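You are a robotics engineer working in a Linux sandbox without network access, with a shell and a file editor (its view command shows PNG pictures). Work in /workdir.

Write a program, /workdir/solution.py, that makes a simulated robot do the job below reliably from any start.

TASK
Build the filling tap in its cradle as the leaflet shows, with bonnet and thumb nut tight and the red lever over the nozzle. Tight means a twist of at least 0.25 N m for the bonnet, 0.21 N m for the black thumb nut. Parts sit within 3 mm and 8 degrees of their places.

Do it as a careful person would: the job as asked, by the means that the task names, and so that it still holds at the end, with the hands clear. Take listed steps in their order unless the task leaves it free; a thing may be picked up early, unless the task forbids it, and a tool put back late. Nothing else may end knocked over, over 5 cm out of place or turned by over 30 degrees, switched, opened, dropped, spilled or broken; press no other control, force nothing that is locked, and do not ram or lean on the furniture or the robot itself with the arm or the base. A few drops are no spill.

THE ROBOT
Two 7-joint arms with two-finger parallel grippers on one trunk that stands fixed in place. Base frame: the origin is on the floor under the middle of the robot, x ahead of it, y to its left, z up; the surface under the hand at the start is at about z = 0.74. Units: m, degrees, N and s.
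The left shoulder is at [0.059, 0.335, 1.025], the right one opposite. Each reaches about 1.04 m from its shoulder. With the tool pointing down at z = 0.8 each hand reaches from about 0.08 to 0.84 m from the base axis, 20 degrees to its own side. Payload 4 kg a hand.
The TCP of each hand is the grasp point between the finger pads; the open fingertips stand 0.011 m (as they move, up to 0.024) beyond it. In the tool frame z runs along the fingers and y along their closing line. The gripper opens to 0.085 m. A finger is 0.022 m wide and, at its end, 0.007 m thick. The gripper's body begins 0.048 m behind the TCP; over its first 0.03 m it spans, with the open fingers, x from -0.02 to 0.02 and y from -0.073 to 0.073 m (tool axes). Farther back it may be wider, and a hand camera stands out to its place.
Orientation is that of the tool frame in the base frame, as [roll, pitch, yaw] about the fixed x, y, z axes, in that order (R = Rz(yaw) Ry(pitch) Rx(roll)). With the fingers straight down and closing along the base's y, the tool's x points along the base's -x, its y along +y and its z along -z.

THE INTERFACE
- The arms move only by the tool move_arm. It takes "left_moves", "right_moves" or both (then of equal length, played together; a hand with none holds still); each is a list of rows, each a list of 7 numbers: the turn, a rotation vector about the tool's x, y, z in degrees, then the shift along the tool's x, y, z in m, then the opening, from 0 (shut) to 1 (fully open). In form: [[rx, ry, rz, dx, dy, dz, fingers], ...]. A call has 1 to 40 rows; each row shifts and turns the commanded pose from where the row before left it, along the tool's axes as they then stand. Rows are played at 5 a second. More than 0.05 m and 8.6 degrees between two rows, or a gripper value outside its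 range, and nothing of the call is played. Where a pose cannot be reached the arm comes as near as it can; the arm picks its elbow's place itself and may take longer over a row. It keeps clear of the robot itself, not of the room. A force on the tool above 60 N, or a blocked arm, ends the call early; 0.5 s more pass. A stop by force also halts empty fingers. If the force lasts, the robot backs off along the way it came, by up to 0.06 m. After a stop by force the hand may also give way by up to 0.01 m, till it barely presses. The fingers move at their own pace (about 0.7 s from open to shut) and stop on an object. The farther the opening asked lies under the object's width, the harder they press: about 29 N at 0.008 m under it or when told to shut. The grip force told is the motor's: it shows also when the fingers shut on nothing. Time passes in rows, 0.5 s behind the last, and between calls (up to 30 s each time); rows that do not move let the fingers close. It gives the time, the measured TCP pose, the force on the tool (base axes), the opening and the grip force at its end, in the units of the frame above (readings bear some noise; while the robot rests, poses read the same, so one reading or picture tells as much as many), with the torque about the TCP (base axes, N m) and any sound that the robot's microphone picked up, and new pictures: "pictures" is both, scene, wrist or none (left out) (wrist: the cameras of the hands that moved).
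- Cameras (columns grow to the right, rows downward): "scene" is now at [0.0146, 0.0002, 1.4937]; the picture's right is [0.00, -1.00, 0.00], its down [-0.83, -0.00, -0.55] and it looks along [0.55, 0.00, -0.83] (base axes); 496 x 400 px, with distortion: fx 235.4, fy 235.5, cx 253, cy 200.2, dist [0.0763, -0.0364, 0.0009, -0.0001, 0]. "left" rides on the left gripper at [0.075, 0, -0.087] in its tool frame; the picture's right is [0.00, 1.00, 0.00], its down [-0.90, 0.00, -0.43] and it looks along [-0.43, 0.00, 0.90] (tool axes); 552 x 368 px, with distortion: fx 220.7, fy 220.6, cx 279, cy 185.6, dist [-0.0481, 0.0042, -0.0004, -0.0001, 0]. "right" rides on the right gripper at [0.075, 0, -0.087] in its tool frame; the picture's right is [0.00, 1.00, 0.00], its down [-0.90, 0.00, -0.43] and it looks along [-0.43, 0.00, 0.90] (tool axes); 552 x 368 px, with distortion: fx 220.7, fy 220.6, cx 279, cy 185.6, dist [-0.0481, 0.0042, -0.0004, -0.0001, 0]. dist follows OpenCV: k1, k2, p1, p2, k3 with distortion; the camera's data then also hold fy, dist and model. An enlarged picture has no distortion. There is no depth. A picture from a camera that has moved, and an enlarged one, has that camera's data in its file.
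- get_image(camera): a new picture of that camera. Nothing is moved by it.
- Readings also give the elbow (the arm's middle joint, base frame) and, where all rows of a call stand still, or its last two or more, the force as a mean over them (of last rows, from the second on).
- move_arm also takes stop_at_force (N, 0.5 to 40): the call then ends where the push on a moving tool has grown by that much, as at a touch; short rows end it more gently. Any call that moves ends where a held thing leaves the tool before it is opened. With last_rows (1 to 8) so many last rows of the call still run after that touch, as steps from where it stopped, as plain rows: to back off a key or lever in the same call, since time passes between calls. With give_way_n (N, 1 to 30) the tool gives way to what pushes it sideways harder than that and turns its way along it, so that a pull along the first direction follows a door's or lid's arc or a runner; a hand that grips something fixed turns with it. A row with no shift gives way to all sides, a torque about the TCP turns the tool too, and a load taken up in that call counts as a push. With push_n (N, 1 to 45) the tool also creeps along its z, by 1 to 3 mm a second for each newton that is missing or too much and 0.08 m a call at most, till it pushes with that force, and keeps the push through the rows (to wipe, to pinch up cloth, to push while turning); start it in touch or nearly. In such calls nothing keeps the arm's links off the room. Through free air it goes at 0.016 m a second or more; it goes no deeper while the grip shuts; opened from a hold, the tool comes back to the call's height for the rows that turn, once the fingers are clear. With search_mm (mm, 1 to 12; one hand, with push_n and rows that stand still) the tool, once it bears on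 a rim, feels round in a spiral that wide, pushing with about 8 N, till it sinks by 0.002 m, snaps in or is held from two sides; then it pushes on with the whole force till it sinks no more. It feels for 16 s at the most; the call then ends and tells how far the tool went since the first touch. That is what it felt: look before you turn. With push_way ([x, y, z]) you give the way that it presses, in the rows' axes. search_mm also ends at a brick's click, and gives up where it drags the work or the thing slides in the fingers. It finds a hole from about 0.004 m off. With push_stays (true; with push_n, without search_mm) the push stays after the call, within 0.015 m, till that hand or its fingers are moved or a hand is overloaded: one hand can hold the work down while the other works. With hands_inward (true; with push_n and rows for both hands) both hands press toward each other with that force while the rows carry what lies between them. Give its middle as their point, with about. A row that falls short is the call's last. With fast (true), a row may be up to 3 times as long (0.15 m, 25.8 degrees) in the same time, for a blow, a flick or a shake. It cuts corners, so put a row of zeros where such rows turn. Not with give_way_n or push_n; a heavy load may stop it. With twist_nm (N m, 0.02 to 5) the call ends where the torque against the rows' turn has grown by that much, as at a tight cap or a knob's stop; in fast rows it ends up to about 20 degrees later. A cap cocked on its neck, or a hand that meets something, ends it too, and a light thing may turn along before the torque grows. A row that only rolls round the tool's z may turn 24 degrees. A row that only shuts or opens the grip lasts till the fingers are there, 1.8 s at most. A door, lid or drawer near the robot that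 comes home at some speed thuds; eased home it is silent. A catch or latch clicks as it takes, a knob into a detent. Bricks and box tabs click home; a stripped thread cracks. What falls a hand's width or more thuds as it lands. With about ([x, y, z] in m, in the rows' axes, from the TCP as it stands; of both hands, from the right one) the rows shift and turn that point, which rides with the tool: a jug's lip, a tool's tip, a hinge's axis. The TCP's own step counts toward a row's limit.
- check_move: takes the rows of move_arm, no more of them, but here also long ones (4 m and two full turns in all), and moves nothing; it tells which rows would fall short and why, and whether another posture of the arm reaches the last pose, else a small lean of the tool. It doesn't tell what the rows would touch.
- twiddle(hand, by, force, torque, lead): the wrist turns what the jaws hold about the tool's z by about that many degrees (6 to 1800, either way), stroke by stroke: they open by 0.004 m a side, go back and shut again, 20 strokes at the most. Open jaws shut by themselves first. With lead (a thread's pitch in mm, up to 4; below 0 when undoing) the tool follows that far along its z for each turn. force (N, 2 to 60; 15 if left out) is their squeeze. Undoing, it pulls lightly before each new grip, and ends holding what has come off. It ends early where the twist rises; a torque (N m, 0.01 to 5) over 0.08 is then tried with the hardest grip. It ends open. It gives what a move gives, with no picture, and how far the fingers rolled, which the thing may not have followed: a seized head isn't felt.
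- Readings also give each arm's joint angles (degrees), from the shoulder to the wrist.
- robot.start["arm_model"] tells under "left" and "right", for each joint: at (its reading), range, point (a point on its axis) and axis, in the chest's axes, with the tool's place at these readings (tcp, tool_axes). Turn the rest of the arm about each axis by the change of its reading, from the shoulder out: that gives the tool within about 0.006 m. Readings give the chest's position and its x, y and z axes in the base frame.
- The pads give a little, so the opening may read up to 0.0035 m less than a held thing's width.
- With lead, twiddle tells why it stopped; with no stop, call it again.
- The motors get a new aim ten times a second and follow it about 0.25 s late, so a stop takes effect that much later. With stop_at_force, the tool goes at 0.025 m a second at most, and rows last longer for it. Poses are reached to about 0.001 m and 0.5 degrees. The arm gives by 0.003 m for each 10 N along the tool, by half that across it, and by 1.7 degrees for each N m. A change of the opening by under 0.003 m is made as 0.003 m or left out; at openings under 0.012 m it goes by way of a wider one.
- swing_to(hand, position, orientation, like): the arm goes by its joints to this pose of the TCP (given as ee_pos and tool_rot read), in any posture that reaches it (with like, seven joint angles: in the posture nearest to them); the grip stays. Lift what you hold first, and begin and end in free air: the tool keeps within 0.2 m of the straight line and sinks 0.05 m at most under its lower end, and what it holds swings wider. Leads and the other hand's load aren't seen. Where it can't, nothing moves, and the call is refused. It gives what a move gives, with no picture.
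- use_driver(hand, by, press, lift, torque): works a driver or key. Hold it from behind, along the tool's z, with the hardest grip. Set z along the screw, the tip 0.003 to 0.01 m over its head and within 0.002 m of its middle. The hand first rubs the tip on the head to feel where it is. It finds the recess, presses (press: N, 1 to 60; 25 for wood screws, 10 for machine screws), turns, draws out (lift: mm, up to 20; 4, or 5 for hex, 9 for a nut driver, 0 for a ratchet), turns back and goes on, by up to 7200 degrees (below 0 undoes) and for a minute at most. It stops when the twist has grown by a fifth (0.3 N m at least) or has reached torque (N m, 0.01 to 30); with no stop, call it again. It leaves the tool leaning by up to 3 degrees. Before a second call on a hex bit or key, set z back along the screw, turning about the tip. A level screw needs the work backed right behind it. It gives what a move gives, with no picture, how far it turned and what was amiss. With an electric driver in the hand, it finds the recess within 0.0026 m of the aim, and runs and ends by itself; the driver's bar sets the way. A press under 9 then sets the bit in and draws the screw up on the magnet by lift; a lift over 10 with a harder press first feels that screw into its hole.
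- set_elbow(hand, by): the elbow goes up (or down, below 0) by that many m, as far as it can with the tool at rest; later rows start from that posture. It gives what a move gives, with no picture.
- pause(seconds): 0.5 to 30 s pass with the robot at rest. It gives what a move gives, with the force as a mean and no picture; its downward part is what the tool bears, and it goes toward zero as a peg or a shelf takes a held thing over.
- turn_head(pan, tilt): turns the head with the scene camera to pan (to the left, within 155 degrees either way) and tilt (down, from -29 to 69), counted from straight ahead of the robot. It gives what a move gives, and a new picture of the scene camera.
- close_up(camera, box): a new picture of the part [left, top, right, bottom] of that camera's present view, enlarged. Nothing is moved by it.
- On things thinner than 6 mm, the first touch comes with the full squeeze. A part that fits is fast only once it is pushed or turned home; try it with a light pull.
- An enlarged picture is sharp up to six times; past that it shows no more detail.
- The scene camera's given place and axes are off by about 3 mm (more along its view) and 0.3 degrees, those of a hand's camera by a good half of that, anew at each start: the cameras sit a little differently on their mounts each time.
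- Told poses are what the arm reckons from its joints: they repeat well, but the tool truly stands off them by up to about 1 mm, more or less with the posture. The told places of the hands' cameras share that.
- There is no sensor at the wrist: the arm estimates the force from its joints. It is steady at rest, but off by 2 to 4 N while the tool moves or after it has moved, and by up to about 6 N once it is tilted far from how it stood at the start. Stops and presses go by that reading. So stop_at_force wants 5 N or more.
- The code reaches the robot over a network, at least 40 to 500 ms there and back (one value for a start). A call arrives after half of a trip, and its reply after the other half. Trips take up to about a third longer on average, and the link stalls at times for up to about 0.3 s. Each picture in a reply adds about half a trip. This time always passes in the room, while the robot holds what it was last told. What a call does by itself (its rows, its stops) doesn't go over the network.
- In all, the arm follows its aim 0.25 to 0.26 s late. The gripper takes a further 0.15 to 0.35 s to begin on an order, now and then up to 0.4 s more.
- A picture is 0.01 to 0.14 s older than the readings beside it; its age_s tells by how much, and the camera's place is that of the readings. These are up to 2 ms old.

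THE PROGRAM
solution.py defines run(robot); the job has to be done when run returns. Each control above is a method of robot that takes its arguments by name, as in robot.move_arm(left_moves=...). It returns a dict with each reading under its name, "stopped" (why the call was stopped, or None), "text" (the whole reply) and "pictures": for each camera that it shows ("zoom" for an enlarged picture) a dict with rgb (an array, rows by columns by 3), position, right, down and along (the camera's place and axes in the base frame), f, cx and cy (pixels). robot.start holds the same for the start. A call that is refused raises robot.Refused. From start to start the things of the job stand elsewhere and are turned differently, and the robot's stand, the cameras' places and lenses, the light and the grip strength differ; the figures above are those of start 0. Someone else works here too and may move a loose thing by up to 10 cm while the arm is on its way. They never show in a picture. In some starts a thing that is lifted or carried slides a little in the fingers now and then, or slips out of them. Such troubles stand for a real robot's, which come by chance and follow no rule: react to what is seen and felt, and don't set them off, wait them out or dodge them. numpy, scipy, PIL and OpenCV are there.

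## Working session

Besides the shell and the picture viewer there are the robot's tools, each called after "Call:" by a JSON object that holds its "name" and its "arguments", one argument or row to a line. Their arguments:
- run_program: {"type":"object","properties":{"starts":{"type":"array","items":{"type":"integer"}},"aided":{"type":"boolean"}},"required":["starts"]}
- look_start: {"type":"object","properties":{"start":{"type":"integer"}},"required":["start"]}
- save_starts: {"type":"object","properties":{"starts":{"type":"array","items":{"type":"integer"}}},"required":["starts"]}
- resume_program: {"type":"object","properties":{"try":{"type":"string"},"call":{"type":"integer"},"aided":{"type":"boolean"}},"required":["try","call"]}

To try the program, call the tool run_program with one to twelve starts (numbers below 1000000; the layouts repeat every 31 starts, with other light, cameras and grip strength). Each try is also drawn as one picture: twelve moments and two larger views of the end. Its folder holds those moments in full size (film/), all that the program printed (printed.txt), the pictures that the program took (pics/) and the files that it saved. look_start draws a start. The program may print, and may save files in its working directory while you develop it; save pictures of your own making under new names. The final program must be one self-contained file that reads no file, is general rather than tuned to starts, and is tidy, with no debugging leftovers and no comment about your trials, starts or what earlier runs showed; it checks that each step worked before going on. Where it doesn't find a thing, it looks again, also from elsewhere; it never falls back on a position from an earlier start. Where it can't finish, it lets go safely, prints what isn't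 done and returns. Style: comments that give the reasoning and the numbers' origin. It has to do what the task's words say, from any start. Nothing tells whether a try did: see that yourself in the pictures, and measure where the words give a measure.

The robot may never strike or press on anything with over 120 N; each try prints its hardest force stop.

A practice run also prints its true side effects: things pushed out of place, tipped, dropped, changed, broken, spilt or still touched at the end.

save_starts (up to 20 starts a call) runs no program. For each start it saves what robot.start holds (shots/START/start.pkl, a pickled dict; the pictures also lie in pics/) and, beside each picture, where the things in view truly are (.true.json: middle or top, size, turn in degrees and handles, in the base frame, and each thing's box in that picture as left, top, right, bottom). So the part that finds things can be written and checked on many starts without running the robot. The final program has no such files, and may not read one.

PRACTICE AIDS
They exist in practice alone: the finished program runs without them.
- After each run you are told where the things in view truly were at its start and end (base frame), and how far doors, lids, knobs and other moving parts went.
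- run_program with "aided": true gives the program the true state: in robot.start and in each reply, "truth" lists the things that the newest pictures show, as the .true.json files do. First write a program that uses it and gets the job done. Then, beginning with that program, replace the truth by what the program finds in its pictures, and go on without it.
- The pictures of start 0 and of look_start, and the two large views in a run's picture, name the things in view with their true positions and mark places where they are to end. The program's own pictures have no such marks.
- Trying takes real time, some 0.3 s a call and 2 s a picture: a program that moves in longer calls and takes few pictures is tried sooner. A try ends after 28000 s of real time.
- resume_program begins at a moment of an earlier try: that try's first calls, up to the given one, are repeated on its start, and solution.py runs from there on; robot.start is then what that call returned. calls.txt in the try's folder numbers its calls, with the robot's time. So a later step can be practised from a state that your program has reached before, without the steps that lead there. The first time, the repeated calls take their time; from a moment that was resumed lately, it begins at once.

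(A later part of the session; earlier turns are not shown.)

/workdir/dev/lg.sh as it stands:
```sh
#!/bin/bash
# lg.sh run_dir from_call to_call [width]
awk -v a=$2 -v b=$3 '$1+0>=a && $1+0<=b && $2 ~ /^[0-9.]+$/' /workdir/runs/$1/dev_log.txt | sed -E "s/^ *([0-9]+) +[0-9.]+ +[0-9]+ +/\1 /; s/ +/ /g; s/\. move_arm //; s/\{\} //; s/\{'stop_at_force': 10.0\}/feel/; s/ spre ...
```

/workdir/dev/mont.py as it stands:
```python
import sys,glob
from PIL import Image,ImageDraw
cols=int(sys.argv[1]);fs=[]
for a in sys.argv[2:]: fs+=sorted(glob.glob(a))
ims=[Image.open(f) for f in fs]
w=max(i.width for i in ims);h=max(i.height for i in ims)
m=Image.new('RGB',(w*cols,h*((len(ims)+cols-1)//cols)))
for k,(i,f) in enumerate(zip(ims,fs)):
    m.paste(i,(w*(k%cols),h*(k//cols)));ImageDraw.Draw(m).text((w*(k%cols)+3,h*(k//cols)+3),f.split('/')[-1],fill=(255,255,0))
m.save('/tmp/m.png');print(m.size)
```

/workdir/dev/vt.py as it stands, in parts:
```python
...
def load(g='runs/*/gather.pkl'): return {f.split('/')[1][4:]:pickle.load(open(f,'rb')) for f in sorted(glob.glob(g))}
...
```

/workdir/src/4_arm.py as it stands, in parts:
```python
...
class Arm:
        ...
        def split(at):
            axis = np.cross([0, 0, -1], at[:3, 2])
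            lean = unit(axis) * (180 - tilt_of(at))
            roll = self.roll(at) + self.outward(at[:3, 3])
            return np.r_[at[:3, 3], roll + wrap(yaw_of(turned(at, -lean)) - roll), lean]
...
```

```bash
cd /workdir && cat > /tmp/l2.py <<'E'
import json,sys,numpy as np,pickle
for s in range(0,21):
    th={}
    try:
      for c in('scene','left','right'):
        for t in json.load(open(f'shots/{s}/pics/000_{c}.true.json'))['things']:
            th[(t['name'],tuple(t['centre']))]=t
    except FileNotFoundError: continue
    th=list(th.values())
    b=[t for t in th if t['name']=='valve casting'][0]
    a=np.radians(b['yaw']);R=np.array([[np.cos(a),-np.sin(a)],[np.sin(a),np.cos(a)]])
    o='%d c%s y%d z%.3f:'%(s,np.round(np.array(b['centre'][:2])*1000).astype(int),b['yaw'],b['foot_top_z'][0])
    for t in sorted(th,key=lambda t:t['name']):
        if t is b or 'yaw' not in t: continue
        d=R.T@(np.array(t['centre'][:2])-b['centre'][:2])*1000+[16.5,0]
        n=t['name']
        if n in('bonnet gasket','lever washer','red lever','seat ring') or 'board' in n or 'leaflet' in n:
            if s<12: continue
            o+=' %s(%d,%d)'%(n.split()[-1][:2],*d)+('T%d'%t['tilt'] if t['tilt']>4 else '');continue
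        o+=' %s(%d,%d,z%d)'%(n.split()[-1],*d,round((t['foot_top_z'][0]-b['foot_top_z'][0])*1000))+(' TILT%d'%t['tilt'] if t['tilt']>2 else '')
    print(o)
E
python3 /tmp/l2.py; python3 dev/mont.py 3 'shots/1[2-9]/pics/000_scene.png' 'shots/20/pics/000_scene.png'
```

```text
0 c[661 -51] y-90 z0.750: stem(-10,-137,z0) nut(44,74,z0) bonnet(209,18,z0) collar(-133,-38,z0) packing(-87,-148,z0)
(1488, 1200)Traceback (most recent call last):
  File "/tmp/l2.py", line 10, in <module>
    b=[t for t in th if t['name']=='valve casting'][0]
      ~~~~~~~~~~~~~~~~~~~~~~~~~~~~~~~~~~~~~~~~~~~~~^^^
IndexError: list index out of range
```

View /tmp/m.png

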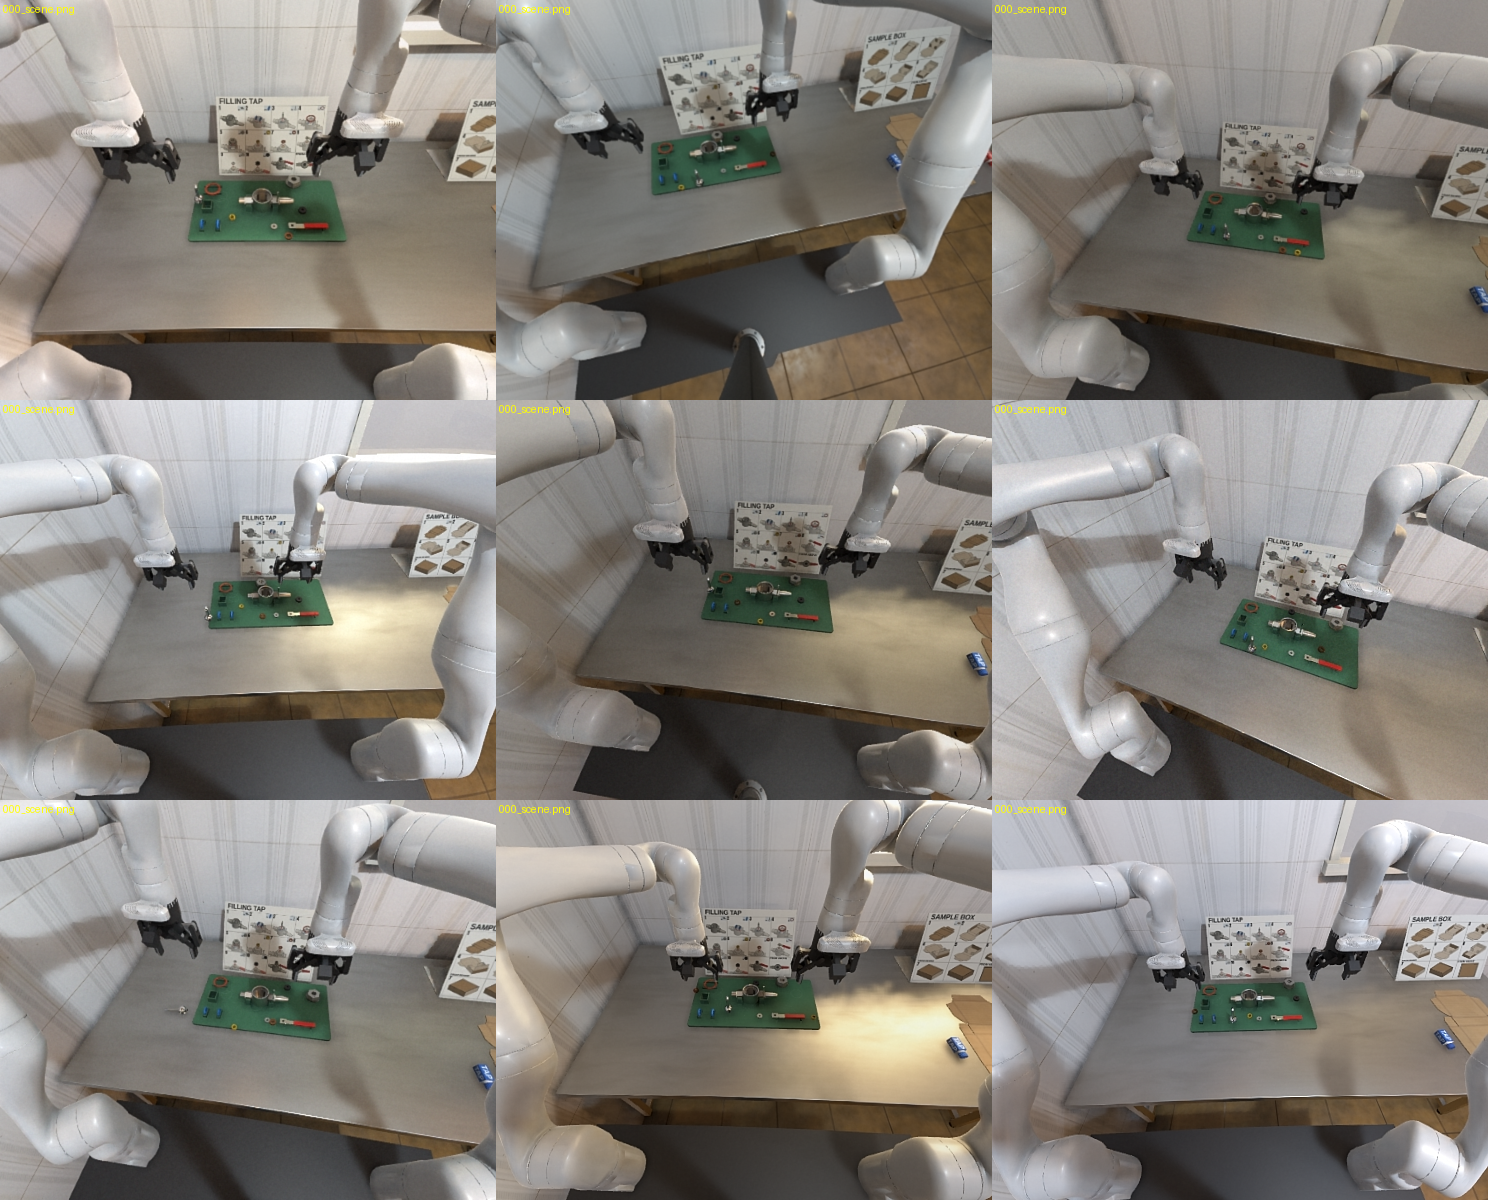

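```bash
cd /workdir && sed -i "s/    b=\[t for t in th if t\['name'\]=='valve casting'\]\[0\]/    b=[t for t in th if t['name']=='valve casting']\n    if not b: print(s,'nocast');continue\n    b=b[0]/" /tmp/l2.py && python3 /tmp/l2.py; python3 - <<'E'
import json
for s in (1,18):
  for c in('scene','left','right'):
    for t in json.load(open(f'/workdir/shots/{s}/pics/000_{c}.true.json'))['things']:
        if t['name']=='ball stem': print(s,c,t)
E
```

```text
0 c[661 -51] y-90 z0.750: stem(-10,-137,z0) nut(44,74,z0) bonnet(209,18,z0) collar(-133,-38,z0) packing(-87,-148,z0)
1 nocast
2 c[711  49] y-90 z0.750: stem(-150,-46,z0) nut(150,-18,z0) bonnet(137,96,z0) collar(-65,-147,z0) packing(-6,-144,z0)
3 c[661  49] y-90 z0.750: stem(-252,-66,z0) nut(0,71,z0) bonnet(93,101,z0) collar(-37,-142,z0) packing(-112,-102,z0)
4 c[611  49] y-90 z0.750: stem(-136,-43,z0) nut(220,-15,z0) bonnet(215,107,z0) collar(16,-66,z0) packing(-62,-141,z0)
5 c[661 -51] y-90 z0.750: stem(-96,-145,z0) nut(-26,99,z0) bonnet(58,88,z0) collar(17,-132,z0) packing(-241,-51,z0)
6 c[661  49] y-90 z0.750: stem(-199,-15,z0) nut(200,79,z0) bonnet(94,97,z0) collar(3,-64,z0) packing(105,-146,z0)
7 c[711 -51] y-90 z0.750: stem(-31,-94,z0) nut(102,109,z0) bonnet(176,22,z0) collar(-6,-148,z0) packing(-245,59,z0)
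8 c[611 -51] y-90 z0.750: stem(-102,-79,z0) nut(162,39,z0) bonnet(80,110,z0) collar(30,-142,z0) packing(-181,-56,z0)
9 c[611 -51] y-90 z0.750: stem(-233,-39,z0) nut(152,-3,z0) bonnet(94,99,z0) collar(-29,-134,z0) packing(-114,-142,z0)
10 c[611 -51] y-90 z0.750: stem(-199,-15,z0) nut(223,10,z0) bonnet(118,90,z0) collar(193,-58,z0) packing(-59,-80,z0)
11 c[661  49] y-90 z0.750: stem(-12,-89,z0) nut(-83,102,z0) bonnet(143,87,z0) collar(-250,49,z0) packing(127,-143,z0)
12 c[611 -51] y-90 z0.750: stem(-233,14,z0) nut(148,-29,z0) bonnet(129,112,z0) ga(-189,75) collar(88,-135,z0) bo(15,-10) wa(40,-99) le(158,-99) ri(-209,-93) ri(-154,-93) packing(-107,-57,z0)
13 c[661  -1] y-90 z0.750: stem(-60,-145,z0) nut(130,69,z0) bonnet(44,94,z0) ga(-189,74) collar(270,-52,z0) bo(15,-10) wa(40,-99) le(158,-99) ri(-209,-94) ri(-154,-94) packing(-137,-144,z0)
14 c[611  49] y-90 z0.750: stem(-91,-124,z0) nut(213,62,z0) bonnet(60,115,z0) ga(-189,75) collar(128,-141,z0) bo(15,-10) wa(40,-99) le(158,-99) ri(-209,-93) ri(-154,-93) packing(184,-142,z0)
15 c[ 661 -101] y-90 z0.750: stem(-252,-111,z0) nut(156,-13,z0) bonnet(-13,94,z0) ga(-189,74) collar(-19,-99,z0) bo(15,-10) wa(40,-99) le(158,-99) ri(-209,-94) ri(-154,-94) packing(-112,-43,z0) le(96,256)
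16 c[611  -1] y-90 z0.750: stem(-239,-11,z0) nut(160,-11,z0) bonnet(135,100,z0) ga(-189,75) collar(-113,-54,z0) bo(15,-10) wa(40,-99) le(158,-99) ri(-209,-93) ri(-154,-93) packing(-5,-139,z0)
17 c[611  49] y-90 z0.750: stem(-108,-143,z0) nut(-3,117,z0) bonnet(191,111,z0) ga(-189,75) collar(148,-37,z0) bo(15,-10) wa(40,-99) le(158,-99) ri(-209,-93) ri(-154,-93) packing(-65,-107,z0)
18 c[611  49] y-90 z0.750: stem(-336,-95,z-23) TILT99 nut(111,84,z0) bonnet(222,51,z0) ga(-189,75) collar(62,-101,z0) bo(15,-10) wa(40,-99) le(158,-99) ri(-209,-93) ri(-154,-93) packing(-83,-147,z0)
19 c[661  -1] y-90 z0.750: stem(-90,-77,z0) nut(23,89,z0) bonnet(145,97,z0) ga(-189,74) collar(-250,38,z0) bo(15,-10) wa(40,-99) le(158,-99) ri(-209,-94) ri(-154,-94) packing(262,-98,z0)
20 c[661 -51] y-90 z0.750: stem(-71,-109,z0) nut(223,13,z0) bonnet(204,108,z0) ga(-189,74) collar(-245,-47,z0) bo(15,-10) wa(40,-99) le(158,-99) ri(-209,-94) ri(-154,-94) packing(0,-82,z0)
1 scene {'name': 'ball stem', 'centre': [0.561, 0.451, 0.752], 'size': [0.027, 0.034, 0.101], 'yaw': -1.0, 'tilt': 100, 'foot_top_z': [0.724, 0.78], 'box': [199, 167, 222, 175]}
1 left {'name': 'ball stem', 'centre': [0.561, 0.451, 0.752], 'size': [0.027, 0.034, 0.101], 'yaw': -1.0, 'tilt': 100, 'foot_top_z': [0.724, 0.78], 'box': [291, 158, 345, 177]}
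1 right {'name': 'ball stem', 'centre': [0.561, 0.451, 0.752], 'size': [0.027, 0.034, 0.101], 'yaw': -1.0, 'tilt': 100, 'foot_top_z': [0.724, 0.78]}
18 scene {'name': 'ball stem', 'centre': [0.515, 0.402, 0.752], 'size': [0.027, 0.034, 0.101], 'yaw': 0.0, 'tilt': 99, 'foot_top_z': [0.727, 0.777], 'box': [164, 206, 188, 214]}
18 left {'name': 'ball stem', 'centre': [0.515, 0.402, 0.752], 'size': [0.027, 0.034, 0.101], 'yaw': 0.0, 'tilt': 99, 'foot_top_z': [0.727, 0.777], 'box': [314, 141, 362, 158]}
18 right {'name': 'ball stem', 'centre': [0.515, 0.402, 0.752], 'size': [0.027, 0.034, 0.101], 'yaw': 0.0, 'tilt': 99, 'foot_top_z': [0.727, 0.777], 'box': [494, 154, 534, 170]}
```

```bash
cd /workdir && dev/lg.sh 027_start40 0 14 420 | head -30; python3 dev/mont.py 2 'runs/027_start40/pics/*zoom*.png' >/dev/null; ls runs/027_start40/pics
```

```text
1 . swing_to l 0 tcp [340.3 419.8 1029.9] h 14.9 lean 0.0 gap 85.1 F [-0.5 0.7 0.5] Mz -0.04 
2 . swing_to r 0 tcp [340. -420.2 1030.] h -14.9 lean 0.1 gap 85.1 F [1.6 -0.3 3.] Mz 0.15 
2 > find_board []
3 . turn_head r 0 tcp [340. -420.1 1029.9] h -14.8 lean 0.1 gap 85.1 F [1.7 -0.3 2.8] Mz 0.15 
5 fit#1 BOARD 0.69 [586.37 -63.35 750. 89.96 0. 0.]
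5 fit#2 CASTING 0.02 [592.37 -58.41 750. 89.96 0. 0.]
5 fit#3 CASTING 0.62 [605.18 -33.87 750. -90.04 0. 0.]
8 found blue seat ring [-155 -93 16 0]; blue seat ring [-151 -94 16 12]; ball stem [-234 -38 20 34]; red gasket [-189 75 8 0]; bonnet [93 100 0 6]; yellow packing [-115 -141 0 0]; brown collar [-30 -133 0 0]; red lever [102 -99 8 -1]; washer [40 -99 8 0]; black thumb nut [151 -3 0 0];
8 > build [blue seat ring]
8 > put_in [blue seat ring]
8 > fetch [blue seat ring, (2, 4, 4)]
8 TROUBLE plan no hand can get at it
8 TROUBLE fetch no hand can get at it
8 TROUBLE put_in no hand can get at it
8 > put_in [blue seat ring]
8 > fetch [blue seat ring, (2, 4, 4)]
8 TROUBLE plan no hand can get at it
8 TROUBLE fetch no hand can get at it
8 TROUBLE put_in no hand can get at it
8 > put_in [blue seat ring]
8 > fetch [blue seat ring, (2, 4, 4)]
8 TROUBLE plan no hand can get at it
8 TROUBLE fetch no hand can get at it
8 TROUBLE put_in no hand can get at it
8 > put_in [blue seat ring]
8 > fetch [blue seat ring, (2, 4, 4)]
8 TROUBLE plan no hand can get at it
8 TROUBLE fetch no hand can get at it
8 TROUBLE put_in no hand can get at it
8 > put_in [blue seat ring]
000_left.json
000_left.png
000_right.json
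000_right.png
000_scene.json
000_scene.png
005_scene.json
005_scene.png
006_zoom.json
006_zoom.png
007_zoom.json
007_zoom.png
008_zoom.json
008_zoom.png
009_zoom.json
009_zoom.png
010_zoom.json
010_zoom.png
```

```bash
cd /workdir && cat dev/e6.py dev/e7.py dev/e8.py dev/e9.py; for r in 008 009 010 011; do echo == $r; grep -i "gasket\|gap" runs/${r}_start0/printed.txt | cut -c1-170 | head -32; done
```

```text
def run(robot):
    A=Arm(robot,'right');L=Arm(robot,'left');s=robot.start
    C=np.array([.6614,-.0347]);B=.75
    A.go([.6,-.25,.92],H(0))
    G=np.array([.736,.155])
    L.go([.6,.25,.92],H(0),gap=.075)
    L.go([*G,.85],H(0))
    fine(L,[*G,B+.009+tip(.06)],H(0),n=1)
    r=L.zoom([*G,.76],.045,'a0');tr(r,'bonnet gasket')
    r=L.go(gap=.056,wait=3);L.show('grip')
    L.go([*G,.85],step=.02);L.show('lift')
    r=L.zoom([*G,.835],.045,'a1');tr(r,'bonnet gasket')
    L.go([.70,.1,.885],H(0))
    fine(L,[*C,.885],H(0),n=1)
    r=L.go([*C,B+.05+tip(.06)],step=.004,stop_at_force=6);L.show('down');print(txt(r))
    r=L.zoom([*C,.81],.05,'a2');tr(r,'bonnet gasket','ball stem')
    L.go(gap=.07,wait=2);L.go([*C,.89])
    r=L.zoom([*C,.81],.05,'a3');tr(r,'bonnet gasket','ball stem')
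    L.go([.6,.2,.92]);L.go([.42,.35,1.0])
    N=np.array([.6796,-.2436])
    A.go([*N,.85],H(5),gap=.065)
    fine(A,[*N,B+.010+tip(.045)],H(5),n=1)
    r=A.go(gap=0,wait=1);A.show('grip')
    A.go([*N,.895],step=.02);A.show('lift')
    r=A.zoom([*N,.885],.045,'a4');tr(r,'bonnet')
    fine(A,[*C,.895],H(65),n=2)
    r=A.zoom([*C,.87],.045,'a5');tr(r,'bonnet')
    r=A.go([*C,B+.055+tip(.045)],step=.003,stop_at_force=7);A.show('down');print(txt(r))
    r=A.zoom([*C,.82],.05,'a6');tr(r,'bonnet','ball stem','bonnet gasket')
    r=robot.twiddle(hand='right',by=180,force=20,torque=.4,lead=2);A.upd(r);A.show('tw');print(r['text'])
    r=A.zoom([*C,.82],.05,'a7');tr(r,'bonnet','ball stem','bonnet gasket')
def run(robot):
    A=Arm(robot,'right');L=Arm(robot,'left');s=robot.start
    C=np.array([.6614,-.0347]);B=.75
    A.go([.6,-.25,.92],H(0))
    G=np.array([.736,.155])
    L.go([.6,.25,.92],H(0),gap=.075)
    L.go([*G,.85],H(0))
    fine(L,[*G,B+.008+tip(.06)],H(0),n=1)
    for k,g in enumerate((.06,.057,.054,.051,.048)):
        r=L.go(gap=g,wait=4);L.show('grip')
        r=L.zoom([*G,.76],.045,f'a{k}');tr(r,'bonnet gasket')
    L.go(gap=.075,wait=3)
    r=L.zoom([*G,.76],.045,f'a5');tr(r,'bonnet gasket')
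    r=L.go(gap=.053,wait=4);L.show('grip')
    L.go([*G,.85],step=.02);L.show('lift')
    r=L.zoom([*G,.835],.045,'a6');tr(r,'bonnet gasket')
    L.go([.70,.1,.885],H(0))
    fine(L,[*C,.885],H(0),n=1)
    r=L.go([*C,B+.05+tip(.06)],step=.004,stop_at_force=6);L.show('down');print(txt(r))
    r=L.zoom([*C,.81],.05,'a7');tr(r,'bonnet gasket','ball stem')
    L.go(gap=.07,wait=2);L.go([*C,.89])
    r=L.zoom([*C,.81],.05,'a8');tr(r,'bonnet gasket','ball stem')
    L.go([.6,.2,.92]);L.go([.42,.35,1.0])
def run(robot):
    A=Arm(robot,'right');L=Arm(robot,'left');s=robot.start
    C=np.array([.6614,-.0347]);B=.75
    A.go([.6,-.25,.92],H(0))
    G=np.array([.736,.155])
    L.go([.6,.25,.92],H(0),gap=.075)
    L.go([*G,.85],H(0))
    for k,(z,g) in enumerate(((.003,.054),(.003,.046),(.003,.036),(.007,.046))):
        p=np.array([*G,B+z+tip(g)])
        L.go(p,wait=1)
        r=L.go(gap=g,wait=4);L.show('grip')
        r=L.go(p+[0,0,.015],step=.005,wait=2);L.show('lift')
        r=L.zoom([*G,.77],.045,f'a{k}');tr(r,'bonnet gasket')
        L.go(p,step=.005)
        r=L.go(gap=.075,wait=3,pictures='wrist');tr(r,'bonnet gasket')
    G=np.array(T(r,'bonnet gasket')['centre'][:2])
    L.go([*G,.80]);L.go([G[0],G[1]+.0267,.80],gap=.022,wait=2)
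    L.go([G[0],G[1]+.0267,B+.008+tip(.007)],wait=1)
    r=L.go(gap=0,wait=1);L.show('grip')
    r=L.zoom([*G,.77],.045,f'a5');tr(r,'bonnet gasket')
    r=L.go(L.cp+[0,0,.03],step=.01,wait=2);L.show('lift')
    r=L.zoom([*G,.79],.045,f'a6');tr(r,'bonnet gasket')
def run(robot):
    A=Arm(robot,'right');L=Arm(robot,'left');s=robot.start
    L.g=0
    C=np.array([.6614,-.0347]);B=.75
    off=np.array([.7334-.7338,.1812-.1557])
    L.go([.73,.18,.895],H(0))
    L.go([*(C+off),.895],H(0))
    fine(L,[*(C+off),.86],H(0),n=2)
    r=L.zoom([*C,.82],.05,'a0');tr(r,'bonnet gasket','ball stem')
    r=L.go([*(C+off),B+.058+tip(.0084)],step=.002,stop_at_force=5);L.show('down');print(txt(r))
    r=L.zoom([*C,.81],.05,'a1');tr(r,'bonnet gasket','ball stem')
    r=L.go(gap=.014,wait=3);L.show('open');print(txt(r))
    r=L.zoom([*C,.81],.05,'a2');tr(r,'bonnet gasket','ball stem')
    L.go([*(C+off),.89]);L.go([*C,.89],gap=.085,wait=3)
    r=L.zoom([*C,.81],.05,'a3');tr(r,'bonnet gasket','ball stem')
    L.go([.6,.2,.92]);L.go([.42,.35,1.0])
    N=np.array([.6796,-.2436])
    A.go([*N,.85],H(5),gap=.065)
    fine(A,[*N,B+.012+tip(.045)],H(5),n=1)
    r=A.go(gap=0,wait=1);A.show('grip')
    A.go([*N,.895],step=.02);A.show('lift')
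    fine(A,[*C,.895],H(-55),n=2)
    r=A.zoom([*C,.87],.045,'a5');tr(r,'bonnet')
    r=A.go([*C,B+.055+tip(.045)],step=.003,stop_at_force=7);A.show('down');print(txt(r))
    r=A.zoom([*C,.82],.05,'a6');tr(r,'bonnet','ball stem','bonnet gasket')
    for k in range(3):
        r=robot.twiddle(hand='right',by=1500,force=20,torque=.4,lead=2);A.upd(r);A.show('tw');print(r['text'])
        r=A.zoom([*C,.82],.05,f'a7{k}');tr(r,'bonnet','ball stem','bonnet gasket')
        if A.last['stopped'] or 'twist' in A.last['text'][:200]: break
== 008
grip right t 119.7 p [ 0.5246 -0.0232  0.8363] rot [-179.8, -0.1, 26.0] gap 0.012 28.8 F [-0.9 -1.   0.2] M [ 0.1  -0.12 -0.07] stop None J [30.2, 45.1, -5.4, 79.4, 4.5, 
lift right t 121.2 p [ 0.5248 -0.0244  0.91  ] rot [-179.8, -0.1, 25.9] gap 0.012 27.9 F [-0.7  0.6 -1.7] M [-0.27  0.01 -0.08] stop None J [29.9, 40.0, -5.9, 74.3, 3.9, 
down right t 132.5 p [ 0.6614 -0.0344  0.8413] rot [179.9, -0.1, 90.2] gap 0.012 28.4 F [-2.2  0.4  1. ] M [-0.07 -0.11  0.04] stop stopped in row 17 (right hand): the fo
== 009
   T bonnet gasket [0.736, 0.155, 0.76] -90.0 0 [0.758, 0.762]
grip left t 151.7 p [0.7364 0.1544 0.7776] rot [-180.0, -0.1, -0.4] gap 0.0571 0.9 F [-0.2 -2.   0.3] M [ 0.13 -0.02 -0.11] stop None J [16.0, 69.7, 5.8, 35.6, -5.6, 74.8
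lift left t 153.2 p [0.7352 0.1546 0.8503] rot [-180.0, -0.1, -0.3] gap 0.0565 0.1 F [ 1.4 -0.7  1. ] M [-0.04  0.18 -0.17] stop None J [15.9, 66.0, 5.9, 30.4, -5.4, 83.6
   T bonnet gasket [0.735, 0.155, 0.76] -90.0 0 [0.758, 0.762]
down left t 162.5 p [ 0.6611 -0.0347  0.8269] rot [180.0, 0.0, 0.3] gap 0.0565 0.4 F [-0.6 -1.2  3.2] M [ 0.03  0.15 -0.02] stop stopped in row 17 (left hand): the force 
   T bonnet gasket [0.735, 0.155, 0.76] -90.0 0 [0.758, 0.762]
   T bonnet gasket [0.735, 0.155, 0.76] -90.0 0 [0.758, 0.762]
grip right t 177.1 p [ 0.6794 -0.2436  0.7819] rot [-180.0, 0.2, 5.1] gap 0.0508 28.9 F [-1.  -0.1  1.4] M [-0.11 -0.12 -0.02] stop None J [7.7, 57.6, -0.4, 62.7, 0.3, 59
lift right t 179.0 p [ 0.6791 -0.2438  0.8949] rot [-180.0, 0.3, 5.2] gap 0.0508 28.9 F [-1.  -1.  -1.9] M [-0.04 -0.03  0.04] stop None J [7.6, 50.5, -0.4, 55.7, 0.3, 74
down right t 190.4 p [ 0.6611 -0.0338  0.8379] rot [-180.0, -0.2, 65.1] gap 0.0508 28.6 F [-1.8 -1.1 -1.5] M [ 0.08 -0.15  0.04] stop stopped in row 22 (right hand): the 
   T bonnet gasket [0.735, 0.155, 0.76] -90.0 0 [0.758, 0.762]
tw right t 200.0 p [ 0.661  -0.0344  0.8366] rot [179.9, 0.0, -114.8] gap 0.0645 0.1 F [-0.9 -1.1  0. ] M [0.1  0.07 0.02] stop None J [33.5, 61.5, 22.6, 45.3, -20.4, 76.
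left_finger_gap: 0.0703
right_finger_gap: 0.0645
   T bonnet gasket [0.735, 0.155, 0.76] -90.0 0 [0.758, 0.762]
== 010
grip left t 151.5 p [0.736  0.1556 0.7768] rot [180.0, -0.1, 0.0] gap 0.0605 0.1 F [-0.1 -2.2  0.4] M [ 0.14 -0.05 -0.12] stop None J [15.9, 69.7, 5.9, 35.8, -5.7, 74.6, 
   T bonnet gasket [0.736, 0.156, 0.76] -90.0 0 [0.758, 0.762]
grip left t 153.6 p [0.736  0.1557 0.7768] rot [180.0, -0.1, 0.0] gap 0.058 0.8 F [-0.2 -2.1  0.5] M [ 0.16 -0.05 -0.11] stop None J [15.9, 69.7, 5.9, 35.8, -5.7, 74.6, -
   T bonnet gasket [0.736, 0.156, 0.76] -90.0 0 [0.758, 0.762]
grip left t 156.1 p [0.736  0.1557 0.7768] rot [180.0, 0.0, 0.0] gap 0.054 0.6 F [-0.1 -2.2  0.1] M [ 0.21  0.01 -0.13] stop None J [15.9, 69.7, 5.9, 35.8, -5.7, 74.6, -1
   T bonnet gasket [0.736, 0.156, 0.76] -90.0 0 [0.758, 0.762]
grip left t 158.7 p [0.736  0.1557 0.7767] rot [180.0, 0.0, 0.0] gap 0.0521 1.1 F [-0.1 -2.1  0.1] M [ 0.17 -0.03 -0.11] stop None J [15.9, 69.7, 5.9, 35.8, -5.7, 74.6, -
   T bonnet gasket [0.736, 0.156, 0.76] -90.0 0 [0.758, 0.762]
grip left t 160.8 p [0.736  0.1556 0.7769] rot [180.0, -0.1, 0.0] gap 0.0477 0.8 F [-0.1 -2.1  0.6] M [ 0.16  0.01 -0.13] stop None J [15.9, 69.7, 5.9, 35.8, -5.7, 74.6, 
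   T bonnet gasket [0.736, 0.156, 0.76] -90.0 0 [0.758, 0.762]
   T bonnet gasket [0.736, 0.155, 0.76] -90.0 0 [0.758, 0.762]
grip left t 165.8 p [0.7361 0.1546 0.7769] rot [180.0, 0.0, 0.0] gap 0.0544 0.6 F [ 0.2 -2.1 -0.1] M [ 0.24  0.12 -0.09] stop None J [16.0, 69.8, 5.9, 35.7, -5.7, 74.7, -
lift left t 167.3 p [0.7358 0.1554 0.8499] rot [180.0, 0.0, 0.0] gap 0.0536 0.1 F [ 1.3 -2.1 -1.4] M [0.1  0.23 0.13] stop None J [15.7, 66.2, 6.0, 30.1, -5.5, 83.8, -12.
   T bonnet gasket [0.737, 0.155, 0.76] -90.0 0 [0.758, 0.762]
down left t 176.7 p [ 0.6609 -0.0349  0.8274] rot [180.0, 0.0, 0.0] gap 0.0536 0.1 F [-0.3 -1.1  1.2] M [ 0.03  0.06 -0.09] stop stopped in row 17 (left hand): the force 
   T bonnet gasket [0.737, 0.155, 0.76] -90.0 0 [0.758, 0.762]
   T bonnet gasket [0.737, 0.155, 0.76] -90.0 0 [0.758, 0.762]
== 011
grip left t 150.0 p [0.7357 0.1546 0.7731] rot [180.0, 0.0, -0.1] gap 0.0548 0.1 F [-0.2 -3.5  1.6] M [ 0.39 -0.01 -0.05] stop None J [16.0, 69.9, 5.9, 36.0, -5.7, 74.2, 
lift left t 151.9 p [0.7362 0.1546 0.7883] rot [180.0, -0.1, -0.1] gap 0.0544 0.1 F [-0.4 -3.4  1.9] M [ 0.17 -0.09 -0.02] stop None J [16.0, 69.1, 5.9, 35.0, -5.7, 76.0,
   T bonnet gasket [0.737, 0.155, 0.76] -90.0 0 [0.758, 0.762]
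   T bonnet gasket [0.737, 0.155, 0.76] -90.0 0 [0.758, 0.762]
grip left t 160.9 p [0.7374 0.1547 0.772 ] rot [179.9, -0.1, 0.0] gap 0.0464 2.5 F [ 2.7 -1.2  9.5] M [0.04 0.47 0.08] stop None J [15.9, 70.3, 5.8, 35.4, -5.7, 74.3, -12
lift left t 162.9 p [0.7352 0.1554 0.784 ] rot [-180.0, -0.1, -0.1] gap 0.0456 0.4 F [ 2.  -0.9  2.7] M [ 0.16  0.25 -0.14] stop None J [15.9, 69.0, 5.8, 36.1, -5.6, 75.0
   T bonnet gasket [0.735, 0.157, 0.76] -89.0 0 [0.758, 0.762]
   T bonnet gasket [0.735, 0.157, 0.76] -89.0 0 [0.758, 0.762]
grip left t 170.8 p [0.7383 0.1555 0.7734] rot [180.0, -0.4, 0.0] gap 0.0403 1.6 F [ 2.1 -1.3 -0.1] M [ 0.15  0.3  -0.15] stop stopped in row 3 (left hand): the held thin
lift left t 172.7 p [0.7362 0.1549 0.7903] rot [180.0, -0.4, 0.0] gap 0.0372 2.1 F [ 0.8 -1.  -1.4] M [ 0.03  0.01 -0.1 ] stop None J [16.0, 68.5, 5.7, 35.9, -5.5, 75.3, 
   T bonnet gasket [0.733, 0.155, 0.772] -89.0 0 [0.77, 0.774]
   T bonnet gasket [0.734, 0.156, 0.76] -89.0 0 [0.758, 0.762]
grip left t 180.3 p [0.7363 0.1549 0.778 ] rot [179.9, -0.5, 0.0] gap 0.0468 1.1 F [ 1.3 -1.   0.4] M [ 0.04  0.19 -0.06] stop None J [16.0, 69.2, 5.7, 36.7, -5.5, 73.8, 
lift left t 182.2 p [0.7366 0.1551 0.7926] rot [179.9, -0.5, 0.0] gap 0.046 0.1 F [ 0.2 -1.3  0.4] M [ 0.    0.17 -0.24] stop None J [15.9, 68.4, 5.7, 35.8, -5.4, 75.5, -
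   T bonnet gasket [0.733, 0.155, 0.76] -88.0 0 [0.758, 0.762]
   T bonnet gasket [0.733, 0.155, 0.76] -88.0 0 [0.758, 0.762]
grip left t 191.6 p [0.7335 0.1814 0.7816] rot [-180.0, -0.5, 0.2] gap 0.0084 29.0 F [-0.1 -1.2  0.6] M [ 0.1   0.11 -0.21] stop None J [14.0, 67.1, 5.5, 40.9, -5.2, 71.7
   T bonnet gasket [0.734, 0.156, 0.76] -88.0 0 [0.758, 0.762]
lift left t 193.9 p [0.7334 0.1812 0.8119] rot [-180.0, -0.5, 0.2] gap 0.0084 29.4 F [ 2.  -0.3  0.5] M [-0.18  0.28 -0.09] stop None J [14.0, 65.3, 5.5, 39.2, -5.0, 75.1
   T bonnet gasket [0.734, 0.156, 0.791] -88.0 0 [0.788, 0.793]
```

```bash
cd /workdir && grep -h -i "twiddle" runs/01[2-9]_start0/calls.txt runs/02[01]_start0/calls.txt | cut -c1-200 | sort -u | head -20; for r in 012 013 018 019 020 021; do echo == $r; grep -i "rolled\|^tw\|twist" runs/${r}_start0/printed.txt | cut -c1-250 | head -9; done; awk '$1>=123 && $1<=136 && /move_arm/' runs/027_start38/dev_log.txt | cut -c1-70
```

```text
153 296.0 s twiddle
155 349.0 s twiddle
248 534.3 s twiddle
250 594.4 s twiddle
251 475.7 s twiddle
252 662.7 s twiddle
== 012
tw right t 296.0 p [ 0.6611 -0.0338  0.8366] rot [-179.3, -0.2, -145.0] gap 0.0645 0.1 F [-1.  -0.9  0.6] M [-0.04 -0.02  0.05] stop None J [35.8, 62.1, 28.6, 45.3, -25.0, 77.1, -160.5]
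fingers rolled: 810.0
tw right t 349.0 p [ 0.6611 -0.0336  0.8355] rot [-180.0, -0.4, -1.6] gap 0.0649 0.0 F [-0.3  0.8  1.2] M [-0.25  0.05  0.05] stop the twist at the wrist rose to the torque asked for J [26.5, 60.5, 0.9, 45.5, -0.6, 73.7, -27.5]
fingers rolled: 388.0
stopped: the twist at the wrist rose to the torque asked for
== 013
== 018
tw right t 534.3 p [ 0.6609 -0.0335  0.8776] rot [179.9, -0.7, -139.7] gap 0.0443 0.1 F [-1.9  0.3  0.9] M [-0.38 -0.2   0.16] stop None J [33.8, 60.4, 25.6, 40.1, -22.1, 83.2, -157.1]
 | fingers rolled: 860.0
tw right t 594.4 p [ 0.6608 -0.0334  0.8771] rot [-179.7, 0.1, -140.0] gap 0.0443 0.0 F [-1.6 -0.7  0.6] M [-0.06 -0.07  0.09] stop None J [34.2, 59.6, 25.5, 42.2, -21.8, 81.3, -157.2]
 | fingers rolled: 720.0
tw right t 662.7 p [ 0.6608 -0.035   0.8761] rot [-179.9, 0.0, -23.1] gap 0.0447 0.1 F [-0.4 -0.1  0.2] M [-0.2   0.06  0.07] stop the twist at the wrist rose to the torque asked for J [27.4, 58.7, 4.5, 41.8, -3.9, 79.5, -47.5]
 | fingers rolled: 631.0
stopped: the twist at the wrist rose to the torque asked for
== 019
== 020
== 021
 123  269.6   418     . move_arm r 2 {'stop_at_force': 10.0} tcp [ 0.5
 124  275.7   448    . move_arm r 16 {'push_n': 6, 'twist_nm': 0.2} tc
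 125  277.8   451    . move_arm r 2 {} tcp [ 0.78 -0.96 89.83] h 44.6 
 126  279.9   453     . move_arm r 7 {} tcp [-10.81 -10.96 144.13] h 4
 128  283.4   455     . move_arm r 14 {} tcp [ 13.39  -8.26 143.53] h 
 130  287.6   460     . move_arm r 11 {} tcp [  0.58  -0.36 143.33] h 
 131  290.6   462     . move_arm r 12 {'stop_at_force': 10.0} tcp [ 0.
 132  292.7   467    . move_arm r 2 {} tcp [-0.02  0.04 92.73] h -135.
 133  294.2   474    . move_arm r 22 {'push_n': 6, 'twist_nm': 0.2} tc
 134  295.6   476    . move_arm r 2 {} tcp [ 0.08  0.04 92.53] h -160.
 135  297.6   481    . move_arm r 2 {} tcp [ 0.08 -0.06 92.53] h -160.
 136  299.4   486    . move_arm r 6 {'twist_nm': 0.5} tcp [ 0.08 -0.06
```

```bash
cd /workdir && cat dev/e16.py dev/e17.py | head -50; for r in 019 020; do echo == $r; cut -c1-175 runs/${r}_start0/printed.txt | sed -E 's/ p \[[^]]*\]//; s/ J \[.*//; s/ F \[[^]]*\]//' | head -48; done
```

```text
def run(robot):
    A=Arm(robot,'right');s=robot.start
    C=np.array([.6614,-.0347]);B=.75
    r=A.go(gap=0,wait=1);A.show('grip')
    for k in range(15):
        r=robot.move_arm(right_moves=[[0,0,2 if k<6 else 6,0,0,0,0],[0]*7]);A.upd(r)
        print(k,r['right_tool_rot'],A.M,A.F,A.gap,r['stopped'],r.get('sound'),r['text'].split('head pan')[1][20:100])
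        if k%3==2: r=A.zoom([*C,.85],.05,f'a{k}');tr(r,'black thumb nut','valve casting','red lever','ball stem')
    r=A.go(gap=.05,wait=2);A.show('open')
    r=A.zoom([*C,.85],.05,f'b');tr(r,'black thumb nut','valve casting','red lever','ball stem')
def T4(r):
    d={t['name']:t for t in r['truth']}
    print('    ',[(n,d[n]['yaw'],d[n]['tilt'],d[n]['centre']) for n in ('black thumb nut','ball stem','red lever','valve casting') if n in d])
def run(robot):
    A=Arm(robot,'right');s=robot.start
    C=np.array([.6614,-.0347]);B=.75
    r=A.go(gap=0,wait=1);A.show('grip')
    r=robot.move_arm(right_moves=[[0,0,5,0,0,0,0]]*10+[[0]*7]);A.upd(r);A.show('turned')
    T4(robot.get_image(camera='right'))
    A.sync();r=A.go(gap=.045,wait=2);A.show('open')
    T4(robot.get_image(camera='right'))
    r=A.go(gap=0,wait=1);A.show('grip')
    for k in range(6):
        r=robot.move_arm(right_moves=[[0,0,-1.5,0,0,0,0],[0]*7],pictures='wrist');A.upd(r)
        print(k,r['right_tool_rot'],A.M,A.F,A.gap,r['stopped']);T4(r)
    A.sync();r=A.go(gap=.045,wait=2);A.show('open')
    T4(robot.get_image(camera='right'))
    r=A.go(gap=0,wait=1);A.show('grip')
    for k in range(6):
        r=robot.move_arm(right_moves=[[0,0,1.5,0,0,0,0],[0]*7],pictures='wrist');A.upd(r)
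        print(k,r['right_tool_rot'],A.M,A.F,A.gap,r['stopped']);T4(r)
== 019
grip right t 665.0 rot [-179.9, 0.0, -23.1] gap 0.03 29.3 M [-0.18  0.01  0.08] stop None
0 [-179.9, 0.0, -25.1] [-0.04  0.02  0.12] [-0.8 -0.8  0.3] 0.03 None None 
1 [-180.0, 0.0, -26.8] [-0.14 -0.08  0.33] [-1.   0.3  1. ] 0.03 None None 
2 [-180.0, 0.0, -28.5] [-0.16 -0.12  0.38] [-1.1  0.2  0.5] 0.03 None None 
   T ball stem [0.661, -0.035, 0.806] -99.0 1 [0.755, 0.856]
   T red lever [0.66, -0.09, 0.838] -92.0 1 [0.833, 0.843]
   T black thumb nut [0.662, -0.035, 0.852] 59.0 1 [0.845, 0.859]
   T valve casting [0.661, -0.051, 0.796] -91.0 0 [0.75, 0.843]
3 [-179.9, 0.1, -30.4] [-0.2  -0.15  0.43] [0.  2.6 0.4] 0.03 None None 
4 [-179.8, 0.3, -32.8] [-0.15 -0.17  0.3 ] [-2.7  3.   0.8] 0.03 None None 
5 [-180.0, 0.1, -34.8] [-0.27 -0.1   0.44] [-1.4  3.2  0.7] 0.03 None None 
   T ball stem [0.661, -0.035, 0.806] -100.0 1 [0.755, 0.856]
   T red lever [0.66, -0.09, 0.838] -92.0 1 [0.833, 0.843]
   T black thumb nut [0.662, -0.036, 0.852] 57.0 1 [0.845, 0.859]
   T valve casting [0.661, -0.051, 0.796] -91.0 0 [0.75, 0.843]
6 [-179.9, 0.0, -41.0] [-0.2   0.02  0.08] [-1.  1.  0.] 0.0296 None None 
7 [-179.7, -0.1, -46.9] [ 0.07 -0.04  0.19] [ 0.6 -0.5  0.4] 0.0292 None None 
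8 [-179.9, 0.2, -52.5] [-0.21  0.03  0.46] [0.6 1.4 0. ] 0.0292 None None 
   T ball stem [0.661, -0.035, 0.806] -101.0 1 [0.755, 0.856]
   T red lever [0.66, -0.09, 0.838] -92.0 1 [0.833, 0.843]
   T black thumb nut [0.662, -0.035, 0.852] 54.0 1 [0.845, 0.859]
   T valve casting [0.661, -0.051, 0.796] -91.0 0 [0.75, 0.843]
9 [-179.9, 0.1, -58.3] [-0.05 -0.21  0.48] [-0.1  2.  -0.9] 0.0292 None None 
10 [-179.9, 0.0, -64.7] [-0.33 -0.01  0.4 ] [ 1.1  2.4 -0.9] 0.0296 None None 
11 [-179.6, 0.0, -70.6] [-0.16 -0.02  0.45] [2.1 2.2 0. ] 0.03 None None 
   T ball stem [0.661, -0.035, 0.806] -101.0 1 [0.755, 0.856]
   T red lever [0.66, -0.09, 0.838] -92.0 1 [0.833, 0.843]
   T black thumb nut [0.662, -0.036, 0.852] 46.0 1 [0.845, 0.859]
   T valve casting [0.661, -0.051, 0.796] -91.0 0 [0.75, 0.843]
12 [-179.8, 0.2, -76.7] [-0.19 -0.11  0.21] [1.5 0.9 0.8] 0.03 None None 
13 [-179.6, 0.2, -82.7] [-0.12 -0.13  0.23] [-0.6  1.6 -0.3] 0.0296 None None 
14 [179.9, -0.1, -88.9] [-0.33 -0.24  0.34] [0.4 0.9 0.8] 0.0288 None None 
   T ball stem [0.661, -0.035, 0.806] -101.0 1 [0.755, 0.856]
   T red lever [0.66, -0.09, 0.838] -92.0 1 [0.833, 0.843]
   T black thumb nut [0.662, -0.036, 0.852] 45.0 1 [0.845, 0.859]
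   T valve casting [0.661, -0.051, 0.796] -91.0 0 [0.75, 0.843]
  (resync) 
open right t 685.8 rot [179.9, -0.1, -88.9] gap 0.05 0.1 M [-0.22 -0.14  0.06] stop None
   T ball stem [0.661, -0.035, 0.806] -101.0 1 [0.755, 0.856]
   T red lever [0.66, -0.091, 0.838] -92.0 1 [0.833, 0.843]
   T black thumb nut [0.661, -0.036, 0.852] 46.0 1 [0.845, 0.859]
   T valve casting [0.661, -0.051, 0.796] -91.0 0 [0.75, 0.843]
== 020
grip right t 665.0 rot [-179.9, 0.0, -23.1] gap 0.03 28.1 M [-0.15  0.02  0.09] stop None
turned right t 668.0 rot [-179.8, 0.1, -72.9] gap 0.03 29.1 M [ 0.   -0.15  0.3 ] stop None
     [('black thumb nut', 48.0, 1, [0.662, -0.035, 0.852]), ('ball stem', -100.0, 1, [0.661, -0.035, 0.806]), ('red lever', -92.0, 1, [0.66, -0.09, 0.838]), ('valve casting', 
open right t 670.0 rot [-179.8, 0.1, -73.0] gap 0.0447 0.0 M [-0.31 -0.05  0.12] stop None
     [('black thumb nut', 48.0, 1, [0.662, -0.036, 0.852]), ('ball stem', -99.0, 1, [0.661, -0.035, 0.806]), ('red lever', -92.0, 1, [0.66, -0.09, 0.838]), ('valve casting', -
grip right t 672.0 rot [-179.8, 0.1, -73.0] gap 0.03 29.0 M [-0.33 -0.08  0.14] stop None
0 [-179.7, 0.2, -71.6] [-0.24 -0.21  0.08] [-1.3  0.4 -0.3] 0.03 None
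     [('black thumb nut', 49.0, 1, [0.662, -0.036, 0.852]), ('ball stem', -98.0, 1, [0.661, -0.035, 0.806]), ('red lever', -90.0, 1, [0.661, -0.09, 0.838]), ('valve casting', 
1 [-179.7, 0.1, -70.3] [-0.24 -0.33  0.07] [-2.5  1.1 -0.8] 0.03 None
     [('black thumb nut', 51.0, 1, [0.662, -0.036, 0.852]), ('ball stem', -97.0, 1, [0.661, -0.035, 0.806]), ('red lever', -89.0, 1, [0.662, -0.09, 0.838]), ('valve casting', 
2 [-179.7, 0.1, -68.9] [-0.1  -0.19  0.1 ] [-2.  -0.4 -0.8] 0.03 None
     [('black thumb nut', 52.0, 1, [0.662, -0.036, 0.852]), ('ball stem', -95.0, 1, [0.661, -0.035, 0.806]), ('red lever', -88.0, 1, [0.664, -0.09, 0.838]), ('valve casting', 
3 [-179.7, 0.1, -67.0] [-0.27 -0.11  0.  ] [-1.4  0.3  0.5] 0.03 None
     [('black thumb nut', 54.0, 1, [0.662, -0.036, 0.852]), ('ball stem', -93.0, 1, [0.661, -0.035, 0.806]), ('red lever', -86.0, 1, [0.665, -0.09, 0.838]), ('valve casting', 
4 [-179.7, 0.1, -65.7] [-0.23 -0.12  0.01] [-0.6 -0.5  1.1] 0.03 None
     [('black thumb nut', 55.0, 1, [0.662, -0.036, 0.852]), ('ball stem', -92.0, 1, [0.661, -0.035, 0.806]), ('red lever', -85.0, 1, [0.666, -0.09, 0.838]), ('valve casting', 
5 [-179.8, 0.0, -64.3] [-0.31 -0.26  0.  ] [-2.   1.   0.6] 0.03 None
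     [('black thumb nut', 57.0, 1, [0.662, -0.036, 0.852]), ('ball stem', -91.0, 1, [0.661, -0.035, 0.806]), ('red lever', -83.0, 1, [0.668, -0.09, 0.838]), ('valve casting', 
open right t 681.3 rot [-179.8, 0.0, -64.3] gap 0.0447 0.0 M [-0.36 -0.23  0.  ] stop None
     [('black thumb nut', 57.0, 1, [0.662, -0.036, 0.852]), ('ball stem', -91.0, 1, [0.661, -0.035, 0.806]), ('red lever', -83.0, 1, [0.668, -0.09, 0.838]), ('valve casting', 
grip right t 683.4 rot [-179.8, 0.0, -64.3] gap 0.03 28.6 M [-0.37 -0.24 -0.01] stop None
0 [-179.7, 0.0, -65.7] [ 0.03 -0.1   0.1 ] [-1.1 -1.6  0.5] 0.03 None
     [('black thumb nut', 55.0, 1, [0.662, -0.036, 0.852]), ('ball stem', -92.0, 1, [0.661, -0.035, 0.806]), ('red lever', -85.0, 1, [0.666, -0.09, 0.838]), ('valve casting', 
1 [-179.7, 0.0, -67.2] [-0.14 -0.23  0.02] [-2.  -0.3  0.5] 0.03 None
     [('black thumb nut', 54.0, 1, [0.662, -0.036, 0.852]), ('ball stem', -94.0, 1, [0.661, -0.035, 0.806]), ('red lever', -86.0, 1, [0.665, -0.09, 0.838]), ('valve casting', 
2 [-179.7, 0.0, -68.7] [-0.07  0.05  0.03] [-0.7 -0.7 -0.1] 0.03 None
     [('black thumb nut', 52.0, 1, [0.662, -0.036, 0.852]), ('ball stem', -95.0, 1, [0.661, -0.035, 0.806]), ('red lever', -88.0, 1, [0.664, -0.09, 0.838]), ('valve casting', 
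3 [-179.7, 0.0, -70.1] [ 0.04 -0.12  0.06] [-2.1 -1.5  0.3] 0.03 None
     [('black thumb nut', 51.0, 1, [0.662, -0.036, 0.852]), ('ball stem', -97.0, 1, [0.661, -0.035, 0.806]), ('red lever', -90.0, 1, [0.662, -0.09, 0.838]), ('valve casting', 
4 [-179.7, 0.0, -71.5] [-0.25 -0.07  0.05] [-1.6  0.1  0.6] 0.03 None
     [('black thumb nut', 50.0, 1, [0.662, -0.036, 0.852]), ('ball stem', -98.0, 1, [0.661, -0.035, 0.806]), ('red lever', -91.0, 1, [0.661, -0.09, 0.838]), ('valve casting', 
5 [-179.8, 0.0, -72.6] [-0.18 -0.11  0.28] [-1.3 -0.2  0.6] 0.03 None
     [('black thumb nut', 48.0, 1, [0.662, -0.036, 0.852]), ('ball stem', -99.0, 1, [0.661, -0.035, 0.806]), ('red lever', -92.0, 1, [0.66, -0.09, 0.838]), ('valve casting', -
```

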